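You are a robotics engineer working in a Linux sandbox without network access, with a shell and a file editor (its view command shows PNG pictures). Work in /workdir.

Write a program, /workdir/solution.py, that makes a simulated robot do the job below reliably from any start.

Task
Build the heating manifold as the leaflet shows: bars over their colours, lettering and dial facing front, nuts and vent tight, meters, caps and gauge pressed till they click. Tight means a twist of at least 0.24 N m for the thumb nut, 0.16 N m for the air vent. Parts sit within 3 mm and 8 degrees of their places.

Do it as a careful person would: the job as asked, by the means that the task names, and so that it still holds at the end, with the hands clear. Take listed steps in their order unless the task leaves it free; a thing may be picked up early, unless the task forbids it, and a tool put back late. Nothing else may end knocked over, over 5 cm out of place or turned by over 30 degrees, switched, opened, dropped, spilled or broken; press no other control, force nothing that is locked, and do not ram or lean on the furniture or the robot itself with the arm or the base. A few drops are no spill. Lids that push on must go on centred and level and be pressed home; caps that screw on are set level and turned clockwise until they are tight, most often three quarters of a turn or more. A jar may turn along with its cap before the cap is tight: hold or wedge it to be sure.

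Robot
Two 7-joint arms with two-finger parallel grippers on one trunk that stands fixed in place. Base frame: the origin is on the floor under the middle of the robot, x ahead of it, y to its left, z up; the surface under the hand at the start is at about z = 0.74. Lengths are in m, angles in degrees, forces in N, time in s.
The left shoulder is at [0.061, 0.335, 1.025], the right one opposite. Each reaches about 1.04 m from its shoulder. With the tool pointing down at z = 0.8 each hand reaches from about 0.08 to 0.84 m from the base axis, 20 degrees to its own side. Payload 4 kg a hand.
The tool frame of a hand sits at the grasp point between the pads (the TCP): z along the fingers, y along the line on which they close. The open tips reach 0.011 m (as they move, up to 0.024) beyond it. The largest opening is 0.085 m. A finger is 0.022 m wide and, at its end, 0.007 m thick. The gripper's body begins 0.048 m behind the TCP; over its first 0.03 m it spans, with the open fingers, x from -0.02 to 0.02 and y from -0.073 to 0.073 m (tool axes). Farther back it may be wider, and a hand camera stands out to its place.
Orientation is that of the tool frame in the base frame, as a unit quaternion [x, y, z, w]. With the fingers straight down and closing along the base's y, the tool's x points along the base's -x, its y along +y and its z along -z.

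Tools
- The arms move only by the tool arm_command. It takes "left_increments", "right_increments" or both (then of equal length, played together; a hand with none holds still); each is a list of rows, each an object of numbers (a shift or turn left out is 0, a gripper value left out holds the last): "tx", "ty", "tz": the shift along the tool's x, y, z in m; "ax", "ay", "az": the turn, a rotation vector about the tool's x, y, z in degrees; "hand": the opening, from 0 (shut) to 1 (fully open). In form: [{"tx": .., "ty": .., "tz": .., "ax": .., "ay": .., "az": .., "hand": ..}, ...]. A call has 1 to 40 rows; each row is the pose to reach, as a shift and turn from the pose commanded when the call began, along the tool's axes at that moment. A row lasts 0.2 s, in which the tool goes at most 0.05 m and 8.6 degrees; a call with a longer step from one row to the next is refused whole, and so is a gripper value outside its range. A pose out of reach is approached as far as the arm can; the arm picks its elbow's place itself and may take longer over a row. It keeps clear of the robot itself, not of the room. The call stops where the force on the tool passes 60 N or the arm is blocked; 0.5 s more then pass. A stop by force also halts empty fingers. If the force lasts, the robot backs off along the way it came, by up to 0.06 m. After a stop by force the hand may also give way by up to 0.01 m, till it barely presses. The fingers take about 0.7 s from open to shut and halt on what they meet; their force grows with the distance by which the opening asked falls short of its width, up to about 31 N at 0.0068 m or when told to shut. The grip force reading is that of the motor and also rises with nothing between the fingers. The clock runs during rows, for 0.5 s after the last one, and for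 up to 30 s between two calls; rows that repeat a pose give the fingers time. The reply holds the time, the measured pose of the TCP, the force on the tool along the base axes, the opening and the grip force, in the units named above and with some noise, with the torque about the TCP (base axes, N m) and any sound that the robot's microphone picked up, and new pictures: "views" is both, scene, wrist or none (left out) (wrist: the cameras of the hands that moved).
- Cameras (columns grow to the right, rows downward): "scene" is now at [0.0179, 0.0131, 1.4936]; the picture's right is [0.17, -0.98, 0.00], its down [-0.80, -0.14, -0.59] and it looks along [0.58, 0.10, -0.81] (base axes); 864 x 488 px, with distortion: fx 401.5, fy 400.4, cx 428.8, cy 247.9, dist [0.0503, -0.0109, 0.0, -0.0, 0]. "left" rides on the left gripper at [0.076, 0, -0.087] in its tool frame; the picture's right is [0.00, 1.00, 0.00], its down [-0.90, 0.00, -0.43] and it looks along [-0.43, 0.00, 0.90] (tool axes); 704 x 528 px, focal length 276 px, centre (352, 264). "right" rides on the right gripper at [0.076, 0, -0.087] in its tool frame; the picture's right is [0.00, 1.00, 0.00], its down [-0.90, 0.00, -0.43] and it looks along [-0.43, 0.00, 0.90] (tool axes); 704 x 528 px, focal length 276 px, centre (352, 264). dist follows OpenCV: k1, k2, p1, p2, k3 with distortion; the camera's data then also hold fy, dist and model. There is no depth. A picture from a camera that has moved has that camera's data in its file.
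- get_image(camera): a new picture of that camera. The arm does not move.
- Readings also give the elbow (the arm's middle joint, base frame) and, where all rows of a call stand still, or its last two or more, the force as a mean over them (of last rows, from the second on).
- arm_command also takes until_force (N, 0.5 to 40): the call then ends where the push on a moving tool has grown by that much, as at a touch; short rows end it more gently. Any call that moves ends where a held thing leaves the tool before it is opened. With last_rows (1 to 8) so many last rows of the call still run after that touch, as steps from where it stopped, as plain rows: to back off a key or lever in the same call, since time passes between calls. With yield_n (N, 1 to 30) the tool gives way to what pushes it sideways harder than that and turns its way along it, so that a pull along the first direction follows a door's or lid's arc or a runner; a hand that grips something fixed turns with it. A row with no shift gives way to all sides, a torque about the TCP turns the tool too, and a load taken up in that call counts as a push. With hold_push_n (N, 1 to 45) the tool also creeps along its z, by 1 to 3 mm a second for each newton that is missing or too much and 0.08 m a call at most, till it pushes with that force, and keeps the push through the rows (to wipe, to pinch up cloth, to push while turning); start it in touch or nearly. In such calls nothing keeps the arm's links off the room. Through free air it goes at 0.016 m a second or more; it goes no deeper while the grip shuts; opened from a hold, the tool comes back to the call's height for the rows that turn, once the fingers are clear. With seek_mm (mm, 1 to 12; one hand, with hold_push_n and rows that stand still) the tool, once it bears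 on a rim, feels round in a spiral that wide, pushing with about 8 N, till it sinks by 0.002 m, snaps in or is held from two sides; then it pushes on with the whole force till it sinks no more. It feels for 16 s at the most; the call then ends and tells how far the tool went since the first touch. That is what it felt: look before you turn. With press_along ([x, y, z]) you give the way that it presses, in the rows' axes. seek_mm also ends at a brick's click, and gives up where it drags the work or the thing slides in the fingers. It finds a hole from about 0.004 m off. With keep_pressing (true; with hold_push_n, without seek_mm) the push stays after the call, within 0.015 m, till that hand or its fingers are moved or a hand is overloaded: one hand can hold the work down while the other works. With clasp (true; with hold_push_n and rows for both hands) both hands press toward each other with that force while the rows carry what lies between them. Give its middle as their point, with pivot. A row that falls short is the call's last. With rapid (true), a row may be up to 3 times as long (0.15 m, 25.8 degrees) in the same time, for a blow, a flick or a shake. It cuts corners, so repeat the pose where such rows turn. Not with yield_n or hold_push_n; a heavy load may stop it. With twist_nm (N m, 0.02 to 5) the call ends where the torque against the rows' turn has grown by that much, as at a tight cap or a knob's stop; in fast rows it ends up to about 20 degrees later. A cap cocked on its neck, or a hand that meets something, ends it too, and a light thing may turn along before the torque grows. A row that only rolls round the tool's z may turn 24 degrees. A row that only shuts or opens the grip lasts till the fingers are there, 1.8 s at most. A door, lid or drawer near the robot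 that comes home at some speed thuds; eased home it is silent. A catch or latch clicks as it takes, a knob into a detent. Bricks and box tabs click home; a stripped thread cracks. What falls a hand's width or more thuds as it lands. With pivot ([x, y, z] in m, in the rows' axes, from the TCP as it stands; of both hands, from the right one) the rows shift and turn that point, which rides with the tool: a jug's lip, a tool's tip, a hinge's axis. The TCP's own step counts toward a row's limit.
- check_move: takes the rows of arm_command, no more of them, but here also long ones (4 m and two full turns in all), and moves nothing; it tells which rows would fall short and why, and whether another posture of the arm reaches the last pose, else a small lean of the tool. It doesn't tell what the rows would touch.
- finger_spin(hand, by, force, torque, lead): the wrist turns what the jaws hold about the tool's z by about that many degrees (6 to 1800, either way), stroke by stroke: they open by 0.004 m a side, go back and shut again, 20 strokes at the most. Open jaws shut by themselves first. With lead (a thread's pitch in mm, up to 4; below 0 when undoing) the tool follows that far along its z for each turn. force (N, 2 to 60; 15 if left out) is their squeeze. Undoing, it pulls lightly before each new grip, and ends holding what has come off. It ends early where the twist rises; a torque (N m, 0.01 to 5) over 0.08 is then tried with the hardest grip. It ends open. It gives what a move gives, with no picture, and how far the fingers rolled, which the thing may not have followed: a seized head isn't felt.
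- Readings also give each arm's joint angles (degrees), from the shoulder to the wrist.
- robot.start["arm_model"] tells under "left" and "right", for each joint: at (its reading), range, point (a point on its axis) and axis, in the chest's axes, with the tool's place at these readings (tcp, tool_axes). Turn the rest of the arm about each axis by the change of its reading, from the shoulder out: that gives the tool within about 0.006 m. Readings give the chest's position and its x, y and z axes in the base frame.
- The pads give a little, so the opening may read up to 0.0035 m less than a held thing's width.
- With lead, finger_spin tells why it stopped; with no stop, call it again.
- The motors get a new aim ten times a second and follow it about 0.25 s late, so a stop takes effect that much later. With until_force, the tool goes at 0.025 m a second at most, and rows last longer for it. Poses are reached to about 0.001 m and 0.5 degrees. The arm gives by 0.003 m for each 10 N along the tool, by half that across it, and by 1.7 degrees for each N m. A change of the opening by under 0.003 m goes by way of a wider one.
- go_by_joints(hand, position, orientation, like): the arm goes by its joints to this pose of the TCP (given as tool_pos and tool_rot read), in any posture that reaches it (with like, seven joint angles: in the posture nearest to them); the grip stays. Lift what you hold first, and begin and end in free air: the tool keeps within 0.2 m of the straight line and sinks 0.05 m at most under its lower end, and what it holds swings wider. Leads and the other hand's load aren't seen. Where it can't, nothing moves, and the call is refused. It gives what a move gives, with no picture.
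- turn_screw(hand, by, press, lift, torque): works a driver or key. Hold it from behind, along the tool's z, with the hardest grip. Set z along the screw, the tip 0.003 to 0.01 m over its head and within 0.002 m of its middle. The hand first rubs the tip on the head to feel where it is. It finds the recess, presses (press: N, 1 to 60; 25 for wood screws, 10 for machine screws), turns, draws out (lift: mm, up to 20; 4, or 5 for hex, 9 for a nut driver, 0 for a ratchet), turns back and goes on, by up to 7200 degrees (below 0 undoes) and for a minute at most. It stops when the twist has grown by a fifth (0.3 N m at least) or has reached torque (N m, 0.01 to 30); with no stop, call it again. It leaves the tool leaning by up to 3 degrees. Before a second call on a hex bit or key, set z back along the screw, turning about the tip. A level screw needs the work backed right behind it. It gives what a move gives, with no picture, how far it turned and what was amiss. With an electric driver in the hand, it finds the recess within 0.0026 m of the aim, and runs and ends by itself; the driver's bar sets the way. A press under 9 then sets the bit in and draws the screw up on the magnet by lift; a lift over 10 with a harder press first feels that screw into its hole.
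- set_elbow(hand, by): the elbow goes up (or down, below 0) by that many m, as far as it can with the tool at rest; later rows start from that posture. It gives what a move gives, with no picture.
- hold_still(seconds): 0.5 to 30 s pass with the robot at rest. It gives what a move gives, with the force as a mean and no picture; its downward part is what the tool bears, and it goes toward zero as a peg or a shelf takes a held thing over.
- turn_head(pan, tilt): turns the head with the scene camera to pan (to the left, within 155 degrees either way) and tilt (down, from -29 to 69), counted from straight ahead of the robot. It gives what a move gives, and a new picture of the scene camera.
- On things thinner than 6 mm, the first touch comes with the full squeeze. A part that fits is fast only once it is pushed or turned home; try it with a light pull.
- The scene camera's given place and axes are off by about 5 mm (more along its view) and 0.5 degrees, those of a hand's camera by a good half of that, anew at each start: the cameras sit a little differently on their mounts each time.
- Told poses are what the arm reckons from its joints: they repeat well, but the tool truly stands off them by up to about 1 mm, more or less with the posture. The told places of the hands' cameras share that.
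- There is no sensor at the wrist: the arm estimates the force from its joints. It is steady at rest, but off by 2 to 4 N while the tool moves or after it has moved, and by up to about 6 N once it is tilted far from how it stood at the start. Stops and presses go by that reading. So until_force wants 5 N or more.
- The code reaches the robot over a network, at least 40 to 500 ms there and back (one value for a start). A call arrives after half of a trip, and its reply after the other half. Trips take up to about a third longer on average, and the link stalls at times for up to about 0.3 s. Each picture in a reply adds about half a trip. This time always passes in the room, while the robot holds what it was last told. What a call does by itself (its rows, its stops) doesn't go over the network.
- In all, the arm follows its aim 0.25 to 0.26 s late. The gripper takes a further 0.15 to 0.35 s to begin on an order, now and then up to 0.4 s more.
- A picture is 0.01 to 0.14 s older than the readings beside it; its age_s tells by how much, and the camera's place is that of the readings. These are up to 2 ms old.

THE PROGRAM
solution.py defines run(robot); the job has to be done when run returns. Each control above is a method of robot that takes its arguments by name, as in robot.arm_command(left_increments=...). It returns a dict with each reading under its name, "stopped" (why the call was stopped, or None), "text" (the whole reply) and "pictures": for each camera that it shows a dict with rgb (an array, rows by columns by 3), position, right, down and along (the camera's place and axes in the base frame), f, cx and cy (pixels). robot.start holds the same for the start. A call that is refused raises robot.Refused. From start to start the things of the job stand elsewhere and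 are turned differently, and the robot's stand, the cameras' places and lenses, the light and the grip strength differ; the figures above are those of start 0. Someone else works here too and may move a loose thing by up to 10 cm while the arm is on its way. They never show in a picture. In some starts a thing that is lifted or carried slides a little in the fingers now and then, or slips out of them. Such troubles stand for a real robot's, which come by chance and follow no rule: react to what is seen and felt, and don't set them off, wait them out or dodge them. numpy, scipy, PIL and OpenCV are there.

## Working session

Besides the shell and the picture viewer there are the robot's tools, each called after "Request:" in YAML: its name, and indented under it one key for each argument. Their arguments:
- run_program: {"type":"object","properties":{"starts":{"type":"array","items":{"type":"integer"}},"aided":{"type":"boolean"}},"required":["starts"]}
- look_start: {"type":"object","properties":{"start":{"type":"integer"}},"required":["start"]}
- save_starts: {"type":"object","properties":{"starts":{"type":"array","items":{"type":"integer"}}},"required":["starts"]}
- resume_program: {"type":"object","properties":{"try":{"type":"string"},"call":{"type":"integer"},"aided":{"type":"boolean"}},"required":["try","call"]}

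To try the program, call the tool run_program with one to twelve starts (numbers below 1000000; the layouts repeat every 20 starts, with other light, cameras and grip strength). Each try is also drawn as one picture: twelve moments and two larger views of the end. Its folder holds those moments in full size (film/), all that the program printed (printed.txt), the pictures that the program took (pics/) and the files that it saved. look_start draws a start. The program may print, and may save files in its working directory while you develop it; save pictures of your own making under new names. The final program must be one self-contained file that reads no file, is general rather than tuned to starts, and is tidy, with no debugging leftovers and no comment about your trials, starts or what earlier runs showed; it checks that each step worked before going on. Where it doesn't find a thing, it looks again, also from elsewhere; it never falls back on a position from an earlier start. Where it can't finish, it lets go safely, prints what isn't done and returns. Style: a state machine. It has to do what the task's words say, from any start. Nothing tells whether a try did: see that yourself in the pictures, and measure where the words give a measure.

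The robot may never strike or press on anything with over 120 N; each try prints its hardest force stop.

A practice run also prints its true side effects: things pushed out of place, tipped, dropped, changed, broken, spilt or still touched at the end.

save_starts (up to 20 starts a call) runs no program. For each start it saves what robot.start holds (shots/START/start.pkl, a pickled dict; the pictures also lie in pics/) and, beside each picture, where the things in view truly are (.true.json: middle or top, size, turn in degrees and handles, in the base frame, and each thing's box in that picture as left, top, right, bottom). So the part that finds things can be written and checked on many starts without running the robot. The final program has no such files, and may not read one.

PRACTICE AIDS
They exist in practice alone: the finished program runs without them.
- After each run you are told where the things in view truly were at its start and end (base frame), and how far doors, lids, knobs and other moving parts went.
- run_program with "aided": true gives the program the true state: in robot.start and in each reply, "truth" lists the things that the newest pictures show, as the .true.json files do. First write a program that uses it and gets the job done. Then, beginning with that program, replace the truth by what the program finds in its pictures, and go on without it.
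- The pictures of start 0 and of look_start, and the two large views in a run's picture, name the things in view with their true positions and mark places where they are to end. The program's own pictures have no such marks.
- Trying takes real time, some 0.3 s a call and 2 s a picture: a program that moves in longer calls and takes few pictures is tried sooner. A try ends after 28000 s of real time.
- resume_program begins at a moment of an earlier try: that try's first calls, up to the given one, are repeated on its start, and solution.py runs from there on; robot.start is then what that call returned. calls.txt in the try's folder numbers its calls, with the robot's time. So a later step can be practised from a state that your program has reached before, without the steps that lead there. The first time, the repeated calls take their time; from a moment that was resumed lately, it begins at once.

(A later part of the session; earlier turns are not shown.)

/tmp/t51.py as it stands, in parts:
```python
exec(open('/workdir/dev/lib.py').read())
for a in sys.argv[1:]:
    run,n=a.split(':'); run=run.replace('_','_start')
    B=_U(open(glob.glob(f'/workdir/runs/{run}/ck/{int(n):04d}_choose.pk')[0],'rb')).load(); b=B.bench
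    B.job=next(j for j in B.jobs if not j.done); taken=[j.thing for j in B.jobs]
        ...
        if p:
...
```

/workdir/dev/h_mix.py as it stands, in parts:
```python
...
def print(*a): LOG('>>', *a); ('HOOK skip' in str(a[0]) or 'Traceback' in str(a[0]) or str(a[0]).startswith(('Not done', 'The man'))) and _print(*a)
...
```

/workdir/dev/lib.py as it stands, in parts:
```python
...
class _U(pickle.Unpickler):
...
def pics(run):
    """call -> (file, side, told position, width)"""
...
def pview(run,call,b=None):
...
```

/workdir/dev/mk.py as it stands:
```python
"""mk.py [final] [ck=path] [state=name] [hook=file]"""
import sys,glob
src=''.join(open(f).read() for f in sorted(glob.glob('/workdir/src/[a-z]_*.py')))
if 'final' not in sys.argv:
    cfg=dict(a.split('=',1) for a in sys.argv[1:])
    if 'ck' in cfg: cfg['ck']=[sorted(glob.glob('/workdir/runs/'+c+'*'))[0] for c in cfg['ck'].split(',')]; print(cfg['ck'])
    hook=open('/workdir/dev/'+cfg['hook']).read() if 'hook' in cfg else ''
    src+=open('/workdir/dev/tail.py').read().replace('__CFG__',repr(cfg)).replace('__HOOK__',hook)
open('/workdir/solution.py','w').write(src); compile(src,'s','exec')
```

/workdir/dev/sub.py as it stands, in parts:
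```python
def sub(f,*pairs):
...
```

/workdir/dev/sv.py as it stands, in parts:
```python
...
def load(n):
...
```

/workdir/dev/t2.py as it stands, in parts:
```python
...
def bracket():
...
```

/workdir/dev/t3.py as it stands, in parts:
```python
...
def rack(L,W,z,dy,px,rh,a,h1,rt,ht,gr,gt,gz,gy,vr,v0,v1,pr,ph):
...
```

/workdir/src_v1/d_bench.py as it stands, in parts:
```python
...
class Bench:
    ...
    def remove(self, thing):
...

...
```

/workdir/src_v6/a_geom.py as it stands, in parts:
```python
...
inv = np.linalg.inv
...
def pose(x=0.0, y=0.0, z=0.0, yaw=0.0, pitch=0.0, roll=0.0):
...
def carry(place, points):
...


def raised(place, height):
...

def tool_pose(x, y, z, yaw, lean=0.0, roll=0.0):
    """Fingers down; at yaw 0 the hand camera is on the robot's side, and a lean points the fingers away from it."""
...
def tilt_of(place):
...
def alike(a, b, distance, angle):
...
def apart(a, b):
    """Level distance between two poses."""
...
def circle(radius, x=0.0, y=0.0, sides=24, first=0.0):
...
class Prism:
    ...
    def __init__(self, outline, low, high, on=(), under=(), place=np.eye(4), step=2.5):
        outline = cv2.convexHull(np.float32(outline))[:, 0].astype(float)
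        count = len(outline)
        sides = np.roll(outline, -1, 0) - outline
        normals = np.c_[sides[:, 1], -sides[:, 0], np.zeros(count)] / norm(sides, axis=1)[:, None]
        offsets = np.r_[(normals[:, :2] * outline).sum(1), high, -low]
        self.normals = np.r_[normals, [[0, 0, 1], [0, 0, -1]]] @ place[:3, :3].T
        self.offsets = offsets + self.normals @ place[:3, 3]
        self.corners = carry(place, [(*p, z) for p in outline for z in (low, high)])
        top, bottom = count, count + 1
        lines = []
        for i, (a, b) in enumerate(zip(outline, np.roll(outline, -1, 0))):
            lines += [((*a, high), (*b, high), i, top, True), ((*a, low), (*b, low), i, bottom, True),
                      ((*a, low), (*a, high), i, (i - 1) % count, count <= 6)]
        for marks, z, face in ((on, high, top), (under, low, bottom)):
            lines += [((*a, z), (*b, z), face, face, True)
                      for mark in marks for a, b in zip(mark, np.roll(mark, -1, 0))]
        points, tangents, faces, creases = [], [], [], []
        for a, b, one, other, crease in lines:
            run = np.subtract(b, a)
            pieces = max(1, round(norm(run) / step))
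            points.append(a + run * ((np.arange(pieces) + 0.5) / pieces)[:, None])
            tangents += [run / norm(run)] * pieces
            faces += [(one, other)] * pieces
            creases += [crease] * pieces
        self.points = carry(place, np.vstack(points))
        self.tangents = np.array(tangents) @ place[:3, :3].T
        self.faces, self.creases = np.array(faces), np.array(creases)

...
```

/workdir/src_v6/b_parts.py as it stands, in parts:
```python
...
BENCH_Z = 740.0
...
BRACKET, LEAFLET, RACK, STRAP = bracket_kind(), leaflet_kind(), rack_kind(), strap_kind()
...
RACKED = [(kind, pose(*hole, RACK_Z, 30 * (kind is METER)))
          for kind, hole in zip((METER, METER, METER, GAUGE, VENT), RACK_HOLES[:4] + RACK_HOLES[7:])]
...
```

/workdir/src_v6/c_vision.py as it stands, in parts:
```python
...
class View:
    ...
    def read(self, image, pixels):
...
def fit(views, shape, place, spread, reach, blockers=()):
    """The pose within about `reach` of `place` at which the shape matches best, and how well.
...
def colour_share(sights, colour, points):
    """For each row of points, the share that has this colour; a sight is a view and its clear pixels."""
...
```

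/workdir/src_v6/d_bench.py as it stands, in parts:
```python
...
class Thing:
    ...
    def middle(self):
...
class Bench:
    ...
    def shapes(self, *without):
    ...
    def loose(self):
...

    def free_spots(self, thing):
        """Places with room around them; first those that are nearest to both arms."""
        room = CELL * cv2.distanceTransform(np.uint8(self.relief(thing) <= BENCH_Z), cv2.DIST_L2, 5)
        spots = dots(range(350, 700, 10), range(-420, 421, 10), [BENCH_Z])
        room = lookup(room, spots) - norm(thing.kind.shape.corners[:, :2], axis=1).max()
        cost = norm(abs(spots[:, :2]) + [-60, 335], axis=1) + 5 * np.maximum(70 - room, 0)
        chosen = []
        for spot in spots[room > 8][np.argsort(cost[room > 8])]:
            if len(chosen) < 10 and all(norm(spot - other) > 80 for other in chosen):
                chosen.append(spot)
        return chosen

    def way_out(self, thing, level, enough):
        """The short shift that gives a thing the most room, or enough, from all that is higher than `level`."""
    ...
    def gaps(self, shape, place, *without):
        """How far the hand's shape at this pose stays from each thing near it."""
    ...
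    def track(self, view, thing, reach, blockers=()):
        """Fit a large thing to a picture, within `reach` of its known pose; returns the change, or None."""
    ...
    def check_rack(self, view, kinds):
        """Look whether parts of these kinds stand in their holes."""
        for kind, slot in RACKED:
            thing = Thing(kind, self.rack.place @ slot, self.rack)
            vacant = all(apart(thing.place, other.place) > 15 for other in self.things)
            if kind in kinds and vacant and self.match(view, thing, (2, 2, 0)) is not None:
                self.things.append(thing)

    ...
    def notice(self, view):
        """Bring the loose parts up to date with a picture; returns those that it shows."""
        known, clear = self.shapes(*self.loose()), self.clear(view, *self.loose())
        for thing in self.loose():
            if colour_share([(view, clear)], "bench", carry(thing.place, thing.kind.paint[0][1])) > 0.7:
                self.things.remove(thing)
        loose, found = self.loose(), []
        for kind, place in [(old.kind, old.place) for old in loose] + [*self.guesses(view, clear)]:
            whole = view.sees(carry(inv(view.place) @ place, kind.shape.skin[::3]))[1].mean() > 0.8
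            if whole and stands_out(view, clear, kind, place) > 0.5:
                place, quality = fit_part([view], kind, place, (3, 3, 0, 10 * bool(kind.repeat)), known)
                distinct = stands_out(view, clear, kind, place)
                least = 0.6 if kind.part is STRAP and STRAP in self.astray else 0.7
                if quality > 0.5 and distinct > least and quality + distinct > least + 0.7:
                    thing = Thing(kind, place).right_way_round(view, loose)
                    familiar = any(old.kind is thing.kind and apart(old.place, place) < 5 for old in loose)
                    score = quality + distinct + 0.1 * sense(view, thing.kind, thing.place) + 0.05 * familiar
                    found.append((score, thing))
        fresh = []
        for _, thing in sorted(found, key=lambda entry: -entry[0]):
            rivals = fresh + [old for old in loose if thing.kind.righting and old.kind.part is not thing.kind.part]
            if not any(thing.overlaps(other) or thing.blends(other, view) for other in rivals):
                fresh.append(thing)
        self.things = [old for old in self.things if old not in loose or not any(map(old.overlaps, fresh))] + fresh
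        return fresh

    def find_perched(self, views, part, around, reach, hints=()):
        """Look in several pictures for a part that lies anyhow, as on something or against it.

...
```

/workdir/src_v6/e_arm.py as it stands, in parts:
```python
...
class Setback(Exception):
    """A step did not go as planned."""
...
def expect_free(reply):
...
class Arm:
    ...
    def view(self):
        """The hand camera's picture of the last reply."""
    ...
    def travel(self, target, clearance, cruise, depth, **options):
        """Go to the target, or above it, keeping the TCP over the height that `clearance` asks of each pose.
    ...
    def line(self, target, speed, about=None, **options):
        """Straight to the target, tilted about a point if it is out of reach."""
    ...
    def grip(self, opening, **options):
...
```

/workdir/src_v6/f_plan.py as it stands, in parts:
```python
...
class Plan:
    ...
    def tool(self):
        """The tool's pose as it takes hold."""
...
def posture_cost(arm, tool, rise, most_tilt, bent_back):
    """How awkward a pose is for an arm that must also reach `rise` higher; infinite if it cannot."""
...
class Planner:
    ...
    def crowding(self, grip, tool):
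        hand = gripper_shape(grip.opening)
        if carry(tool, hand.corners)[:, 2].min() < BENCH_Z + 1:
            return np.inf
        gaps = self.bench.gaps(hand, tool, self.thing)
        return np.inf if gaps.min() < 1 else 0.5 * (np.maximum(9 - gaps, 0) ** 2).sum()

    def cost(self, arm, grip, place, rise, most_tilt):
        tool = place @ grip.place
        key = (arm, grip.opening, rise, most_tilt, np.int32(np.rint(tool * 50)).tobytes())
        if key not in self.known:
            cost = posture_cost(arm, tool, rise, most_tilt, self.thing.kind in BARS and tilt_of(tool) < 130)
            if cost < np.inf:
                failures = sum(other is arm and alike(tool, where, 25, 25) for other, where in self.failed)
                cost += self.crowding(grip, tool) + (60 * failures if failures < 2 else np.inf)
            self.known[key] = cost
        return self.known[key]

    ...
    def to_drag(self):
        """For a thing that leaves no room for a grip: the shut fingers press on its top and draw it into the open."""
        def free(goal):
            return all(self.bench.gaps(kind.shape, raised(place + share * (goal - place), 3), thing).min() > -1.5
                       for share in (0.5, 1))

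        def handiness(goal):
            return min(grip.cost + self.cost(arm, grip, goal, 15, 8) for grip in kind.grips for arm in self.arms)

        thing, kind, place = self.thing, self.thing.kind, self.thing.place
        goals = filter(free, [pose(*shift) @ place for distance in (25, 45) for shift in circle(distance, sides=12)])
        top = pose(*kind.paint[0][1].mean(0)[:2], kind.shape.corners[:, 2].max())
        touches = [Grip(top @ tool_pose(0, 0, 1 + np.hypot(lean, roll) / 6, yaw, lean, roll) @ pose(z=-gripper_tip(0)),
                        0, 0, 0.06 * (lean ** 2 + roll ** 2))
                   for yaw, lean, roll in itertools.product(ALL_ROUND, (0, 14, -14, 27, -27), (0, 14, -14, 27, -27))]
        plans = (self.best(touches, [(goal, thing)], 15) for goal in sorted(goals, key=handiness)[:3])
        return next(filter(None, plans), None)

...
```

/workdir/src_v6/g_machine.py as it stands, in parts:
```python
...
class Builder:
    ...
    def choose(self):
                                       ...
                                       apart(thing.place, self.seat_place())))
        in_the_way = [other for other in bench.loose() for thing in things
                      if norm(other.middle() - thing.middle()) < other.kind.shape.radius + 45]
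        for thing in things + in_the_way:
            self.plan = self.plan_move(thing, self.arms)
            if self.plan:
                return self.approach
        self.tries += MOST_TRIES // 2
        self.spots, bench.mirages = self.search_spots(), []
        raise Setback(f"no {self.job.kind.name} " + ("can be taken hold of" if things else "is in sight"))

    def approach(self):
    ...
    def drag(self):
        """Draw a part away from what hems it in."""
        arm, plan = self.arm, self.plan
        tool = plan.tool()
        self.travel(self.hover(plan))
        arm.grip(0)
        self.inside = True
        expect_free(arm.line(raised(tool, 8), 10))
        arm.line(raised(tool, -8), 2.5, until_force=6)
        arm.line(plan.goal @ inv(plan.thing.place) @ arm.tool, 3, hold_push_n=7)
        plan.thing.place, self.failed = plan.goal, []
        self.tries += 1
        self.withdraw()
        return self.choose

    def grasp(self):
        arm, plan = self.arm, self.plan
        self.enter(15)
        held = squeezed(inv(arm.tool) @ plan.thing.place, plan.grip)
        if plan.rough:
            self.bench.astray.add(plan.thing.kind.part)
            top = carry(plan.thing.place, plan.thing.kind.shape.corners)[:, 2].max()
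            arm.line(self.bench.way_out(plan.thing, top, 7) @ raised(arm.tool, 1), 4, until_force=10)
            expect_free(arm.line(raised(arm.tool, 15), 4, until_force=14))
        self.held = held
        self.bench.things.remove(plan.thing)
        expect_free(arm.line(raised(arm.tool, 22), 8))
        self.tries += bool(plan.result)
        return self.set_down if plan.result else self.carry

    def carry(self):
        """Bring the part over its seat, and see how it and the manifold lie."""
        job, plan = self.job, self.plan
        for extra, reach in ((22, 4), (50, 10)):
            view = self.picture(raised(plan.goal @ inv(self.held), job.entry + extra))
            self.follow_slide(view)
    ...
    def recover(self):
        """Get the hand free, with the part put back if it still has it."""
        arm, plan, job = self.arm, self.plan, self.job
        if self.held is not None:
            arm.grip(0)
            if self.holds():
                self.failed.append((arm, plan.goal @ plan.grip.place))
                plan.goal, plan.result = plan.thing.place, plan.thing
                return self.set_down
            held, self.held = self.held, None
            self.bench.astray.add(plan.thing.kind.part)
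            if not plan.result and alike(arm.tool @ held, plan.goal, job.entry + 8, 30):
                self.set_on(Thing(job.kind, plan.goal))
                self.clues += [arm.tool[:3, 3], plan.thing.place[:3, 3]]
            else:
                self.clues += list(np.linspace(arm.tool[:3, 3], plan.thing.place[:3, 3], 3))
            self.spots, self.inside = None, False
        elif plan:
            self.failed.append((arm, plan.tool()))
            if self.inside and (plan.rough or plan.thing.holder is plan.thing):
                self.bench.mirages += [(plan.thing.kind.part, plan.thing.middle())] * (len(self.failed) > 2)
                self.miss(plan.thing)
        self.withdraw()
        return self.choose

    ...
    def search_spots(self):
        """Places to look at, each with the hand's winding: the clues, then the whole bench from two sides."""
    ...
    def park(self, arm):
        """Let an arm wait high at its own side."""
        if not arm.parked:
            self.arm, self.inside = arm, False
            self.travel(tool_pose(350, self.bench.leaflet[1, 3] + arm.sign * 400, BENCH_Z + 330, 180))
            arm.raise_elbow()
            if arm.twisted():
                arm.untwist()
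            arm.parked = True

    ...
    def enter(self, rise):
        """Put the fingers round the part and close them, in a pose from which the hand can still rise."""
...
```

```bash
cd /workdir; cat > /tmp/p1.py <<'E'
exec(open('/workdir/dev/sub.py').read())
sub('d',
('''    def free_spots(self, thing):
''','''    def waiting_pose(self, sign):
        """Where the left hand (1) or the right one (-1) waits, high at its own side."""
        return tool_pose(350, self.leaflet[1, 3] + sign * 400, BENCH_Z + 330, 180)

    def free_spots(self, thing):
'''),
('''        """Look whether parts of these kinds stand in their holes."""
        for kind, slot in RACKED:
''','''        """Look whether parts of these kinds stand in their holes."""
        if any(kind in kinds for kind, _ in RACKED):
            self.track(view, self.rack, 12)
        for kind, slot in RACKED:
'''),
('''        for thing in self.loose():
            if colour_share([(view, clear)], "bench", carry(thing.place, thing.kind.paint[0][1])) > 0.7:
''','''        before = self.loose()
        for thing in before:
            if colour_share([(view, clear)], "bench", carry(thing.place, thing.kind.paint[0][1])) > 0.7:
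'''),
('''any(map(old.overlaps, fresh))] + fresh
''','''any(map(old.overlaps, fresh))] + fresh
        if self.astray:     # what has fallen may have knocked others over
            self.astray |= {old.kind.part for old in before
                            if all(apart(old.place, new.place) > 8 for new in self.loose())}
'''))
sub('f',
('''            if cost < np.inf:
                failures = sum(other is arm and alike(tool, where, 25, 25) for other, where in self.failed)
                cost += self.crowding(grip, tool) + (60 * failures if failures < 2 else np.inf)
''','''            if cost < np.inf:
                near = [where for other, where in self.failed if other is arm and apart(tool, where) < 25]
                same = sum(alike(tool, where, 25, 25) for where in near)
                cost += self.crowding(grip, tool) + 10 * len(near) + (50 * same if same < 2 else np.inf)
'''),
('''            cost = posture_cost(arm, tool, rise, most_tilt, self.thing.kind in BARS and tilt_of(tool) < 130)
''','''            cost = posture_cost(arm, tool, rise, most_tilt, self.thing.kind in BARS and tilt_of(tool) < 130)
            other_hand = self.bench.waiting_pose(-arm.sign)
            if min(apart(other_hand, tool), apart(other_hand, tool @ pose(z=-arm.hand))) < 200:
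                cost = np.inf
'''),
('''        gaps = self.bench.gaps(hand, tool, self.thing)
''','''        gaps = self.bench.gaps(hand, tool, self.thing) + 3 * (grip.width == 0)     # shut fingers may just brush
'''),
('''        def free(goal):
            return all(self.bench.gaps(kind.shape, raised(place + share * (goal - place), 3), thing).min() > -1.5
                       for share in (0.5, 1))

        def handiness(goal):
            return min(grip.cost + self.cost(arm, grip, goal, 15, 8) for grip in kind.grips for arm in self.arms)

        thing, kind, place = self.thing, self.thing.kind, self.thing.place
        goals = filter(free, [pose(*shift) @ place for distance in (25, 45) for shift in circle(distance, sides=12)])
''','''        def free(goal):
            return all(self.bench.gaps(kind.shape, raised(place + share * (goal - place), 3), thing).min() > -1.5
                       for share in (0.35, 0.7, 1))

        def handiness(goal):
            cost = min(grip.cost + self.cost(arm, grip, goal, 15, 8) for grip in kind.grips for arm in self.arms)
            return cost + apart(goal, place) / 3, apart(goal, self.bench.bracket.place)

        thing, kind, place = self.thing, self.thing.kind, self.thing.place
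        goals = filter(free, [pose(*shift) @ place for length in (25, 45, 70) for shift in circle(length, sides=12)])
'''),
('''key=handiness)[:3])''','''key=handiness)[:8])'''))
sub('g',
('''            self.travel(tool_pose(350, self.bench.leaflet[1, 3] + arm.sign * 400, BENCH_Z + 330, 180))
''','''            self.travel(self.bench.waiting_pose(arm.sign))
'''),
('''        self.spots, bench.mirages = self.search_spots(), []
''','''        self.spots, bench.mirages = self.search_spots(), []
        bench.astray.add(self.job.kind)
'''),
('''                self.bench.mirages += [(plan.thing.kind.part, plan.thing.middle())] * (len(self.failed) > 2)
''','''                if len(self.failed) > 2 or arm.width < 3 and plan.grip.width:
                    self.bench.mirages.append((plan.thing.kind.part, plan.thing.middle()))
'''))
E
python3 /tmp/p1.py; grep -n "def apart" -A4 src/a_geom.py; grep -n "def alike" -A5 src/a_geom.py; python3 dev/mk.py final; time python3 /tmp/t51.py 034_9:431 034_10:527
```

```text
75:def apart(a, b):
76-    """Level distance between two poses."""
77-    return norm(a[:2, 3] - b[:2, 3])
78-
79-
70:def alike(a, b, distance, angle):
71-    step = inv(a) @ b
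72-    return norm(step[:3, 3]) < distance and np.trace(step) > 2 + 2 * np.cos(np.radians(angle))
73-
74-
75-def apart(a, b):
034_9:431 air vent air vent on its side [565. 137. 766.] 5 42.9s left askew 0 w 0 0 rough False tool [571. 131. 807. 167.  22. -27.] crowd 35 goal [569. 117. 751.] 5 [571. 106. 807. 167.  22. -27.] 5
034_10:527 meter 3 meter on its side [ 647. -116.  762.] 1 55.1s right askew 0 w 0 0 rough False tool [ 639. -100.  802.  187.  -14.    1.] crowd 0 goal [647. -38. 751.] 1 [639. -30. 802. 187. -14.   1.] 1
real	1m38.546s
user	3m13.828s
sys	0m0.064s
```

```bash
cd /workdir; cat > /tmp/t55.py <<'E'
exec(open('/workdir/dev/lib.py').read())
rows=[]
for run in sorted(os.listdir('/workdir/runs')):
    if run[:3] not in ('030','034'): continue
    for f in sorted(glob.glob(f'/workdir/runs/{run}/ck/*_grasp.pk')):
        n=int(os.path.basename(f)[:4]); B=_U(open(f,'rb')).load(); b=B.bench; p=B.plan
        d=min(min(apart(b.waiting_pose(-p.arm.sign),t),apart(b.waiting_pose(-p.arm.sign),t@pose(z=-p.arm.hand))) for t in (p.tool(),p.goal@p.grip.place))
        if d<260: print(run,n,B.job.name,p.arm.side,round(d))
        if p.thing.holder is b.rack and n in pics(run):
            v,_=pview(run,n,B); q=fit([v],RACK.shape,b.rack.place,(2,2,0,1),4,b.shapes(b.rack))[1]
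            hole=(inv(b.rack.place)@p.thing.place)[:3,3]; s=np.sign(hole[0]); piv=b.rack.place@pose(-120*s)
            tilt=piv@pose(pitch=-s*np.degrees(30/(120+abs(hole[0]))))@inv(piv)@b.rack.place
            q2=fit([v],RACK.shape,tilt,(2,2,0,1),4,b.shapes(b.rack))[1]
            rows.append((q,q2,run,n,B.job.name))
q=np.array([r[:2] for r in rows]); print(len(q),np.quantile(q,[0,.02,.05,.5,.9,.95,1],axis=0).T.round(2)); print(sorted(rows)[:6])
E
python3 /tmp/t55.py | sed 's/np.float32//g'
```

```text
030_start13 341 cap 2 right 260
030_start13 445 air vent left 233
030_start14 149 blue bar left 157
030_start15 221 cap 1 left 233
030_start15 522 collar 1 left 133
030_start17 92 blue bar left 211
030_start18 91 blue bar left 237
030_start18 120 blue bar left 237
030_start18 161 blue bar left 236
030_start19 114 strap 2 right 260
030_start19 259 insert 3 right 195
030_start19 282 insert 3 right 197
030_start400 626 collar 1 right 233
030_start404 76 strap 1 right 195
030_start405 185 cap 1 left 213
030_start408 121 strap 1 left 183
030_start408 148 strap 1 left 189
030_start408 183 strap 1 left 184
034_start0 265 insert 2 left 217
034_start0 286 insert 2 left 146
034_start0 494 air vent right 233
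034_start10 191 strap 2 right 249
034_start10 262 insert 1 right 137
034_start2 289 cap 3 right 260
034_start2 306 cap 3 right 170
034_start2 450 meter 3 right 242
034_start2 468 meter 3 right 235
034_start2 487 meter 3 right 242
034_start2 569 gauge right 230
034_start2 596 gauge right 256
034_start3 519 meter 1 right 250
034_start3 533 meter 2 right 241
034_start3 548 meter 3 right 244
034_start3 591 collar 2 right 241
034_start3 604 collar 3 right 243
034_start3 617 gauge right 257
034_start3 662 gauge right 257
034_start4 95 strap 1 right 200
034_start4 398 collar 2 right 170
034_start5 267 insert 2 left 240
034_start5 320 cap 1 left 214
034_start5 418 cap 1 left 110
034_start6 216 cap 1 left 256
034_start7 272 insert 2 left 127
034_start7 318 cap 1 left 215
034_start7 337 cap 1 left 142
034_start7 655 gauge left 189
034_start7 679 gauge left 189
034_start8 195 thumb nut 2 right 182
034_start8 220 thumb nut 2 right 177
034_start8 534 cap 3 right 155
034_start8 554 cap 3 right 154
034_start8 593 cap 3 left 204
034_start8 654 air vent left 191
034_start8 726 air vent left 185
034_start8 745 air vent right 231
034_start8 975 meter 3 left 174
034_start8 994 meter 3 left 204
95 [[0.35 0.59 0.63 0.77 0.87 0.88 0.91]
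 [0.11 0.11 0.13 0.27 0.38 0.39 0.49]]
[((0.34710136), (0.13095832), '034_start11', 495, 'meter 2'), ((0.57017297), (0.34604684), '030_start16', 416, 'meter 1'), ((0.59344244), (0.24095541), '030_start16', 503, 'meter 2'), ((0.62472475), (0.25592485), '030_start408', 448, 'meter 2'), ((0.63382703), (0.3231722), '030_start12', 435, 'meter 3'), ((0.6353054), (0.25528872), '030_start404', 453, 'meter 3')]
```

```bash
cd /workdir; cat > /tmp/p2.py <<'E'
exec(open('/workdir/dev/sub.py').read())
sub('f',
('''            other_hand = self.bench.waiting_pose(-arm.sign)
            if min(apart(other_hand, tool), apart(other_hand, tool @ pose(z=-arm.hand))) < 200:
                cost = np.inf
''','''            room = min(apart(self.bench.waiting_pose(-arm.sign), tool @ pose(z=z)) for z in (0, -arm.hand))
            cost += max(0, 210 - room) if room > 125 else np.inf
'''))
sub('g',
('''        expect_free(arm.line(raised(arm.tool, 22), 8))
        self.tries += bool(plan.result)
''','''        expect_free(arm.line(raised(arm.tool, 22), 8))
        if plan.thing.holder is bench.rack:
            expect_free(arm.line(raised(arm.tool, 15), 8, views="wrist"))
            part = plan.thing.kind.shape, arm.tool @ held
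            if bench.track(arm.view(), bench.rack, 4, [part]) is None and len(self.failed) < 2:
                self.failed.append((arm, plan.tool()))
                raise Setback("the rack seems to have come up with it")
        self.tries += bool(plan.result)
'''),
('''        arm, plan = self.arm, self.plan
        self.enter(15)
''','''        arm, bench, plan = self.arm, self.bench, self.plan
        self.enter(15)
'''),
('''            self.bench.astray.add(plan.thing.kind.part)
            top = carry''','''            bench.astray.add(plan.thing.kind.part)
            top = carry'''),
('''arm.line(self.bench.way_out(plan.thing, top, 7)''','''arm.line(bench.way_out(plan.thing, top, 7)'''),
('''        self.bench.things.remove(plan.thing)
        expect_free''','''        bench.things.remove(plan.thing)
        expect_free'''))
E
python3 /tmp/p2.py; sed -n '/def grasp/,/def carry/p' src/g_machine.py; cat dev/mk.py
```

```text
    def grasp(self):
        arm, bench, plan = self.arm, self.bench, self.plan
        self.enter(15)
        held = squeezed(inv(arm.tool) @ plan.thing.place, plan.grip)
        if plan.rough:
            bench.astray.add(plan.thing.kind.part)
            top = carry(plan.thing.place, plan.thing.kind.shape.corners)[:, 2].max()
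            arm.line(bench.way_out(plan.thing, top, 7) @ raised(arm.tool, 1), 4, until_force=10)
            expect_free(arm.line(raised(arm.tool, 15), 4, until_force=14))
        self.held = held
        bench.things.remove(plan.thing)
        expect_free(arm.line(raised(arm.tool, 22), 8))
        if plan.thing.holder is bench.rack:
            expect_free(arm.line(raised(arm.tool, 15), 8, views="wrist"))
            part = plan.thing.kind.shape, arm.tool @ held
            if bench.track(arm.view(), bench.rack, 4, [part]) is None and len(self.failed) < 2:
                self.failed.append((arm, plan.tool()))
                raise Setback("the rack seems to have come up with it")
        self.tries += bool(plan.result)
        return self.set_down if plan.result else self.carry

    def carry(self):
"""mk.py [final] [ck=path] [state=name] [hook=file]"""
import sys,glob
src=''.join(open(f).read() for f in sorted(glob.glob('/workdir/src/[a-z]_*.py')))
if 'final' not in sys.argv:
    cfg=dict(a.split('=',1) for a in sys.argv[1:])
    if 'ck' in cfg: cfg['ck']=[sorted(glob.glob('/workdir/runs/'+c+'*'))[0] for c in cfg['ck'].split(',')]; print(cfg['ck'])
    hook=open('/workdir/dev/'+cfg['hook']).read() if 'hook' in cfg else ''
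    src+=open('/workdir/dev/tail.py').read().replace('__CFG__',repr(cfg)).replace('__HOOK__',hook)
open('/workdir/solution.py','w').write(src); compile(src,'s','exec')
```

```bash
cd /workdir; python3 dev/mk.py
```

```text
(no output)
```

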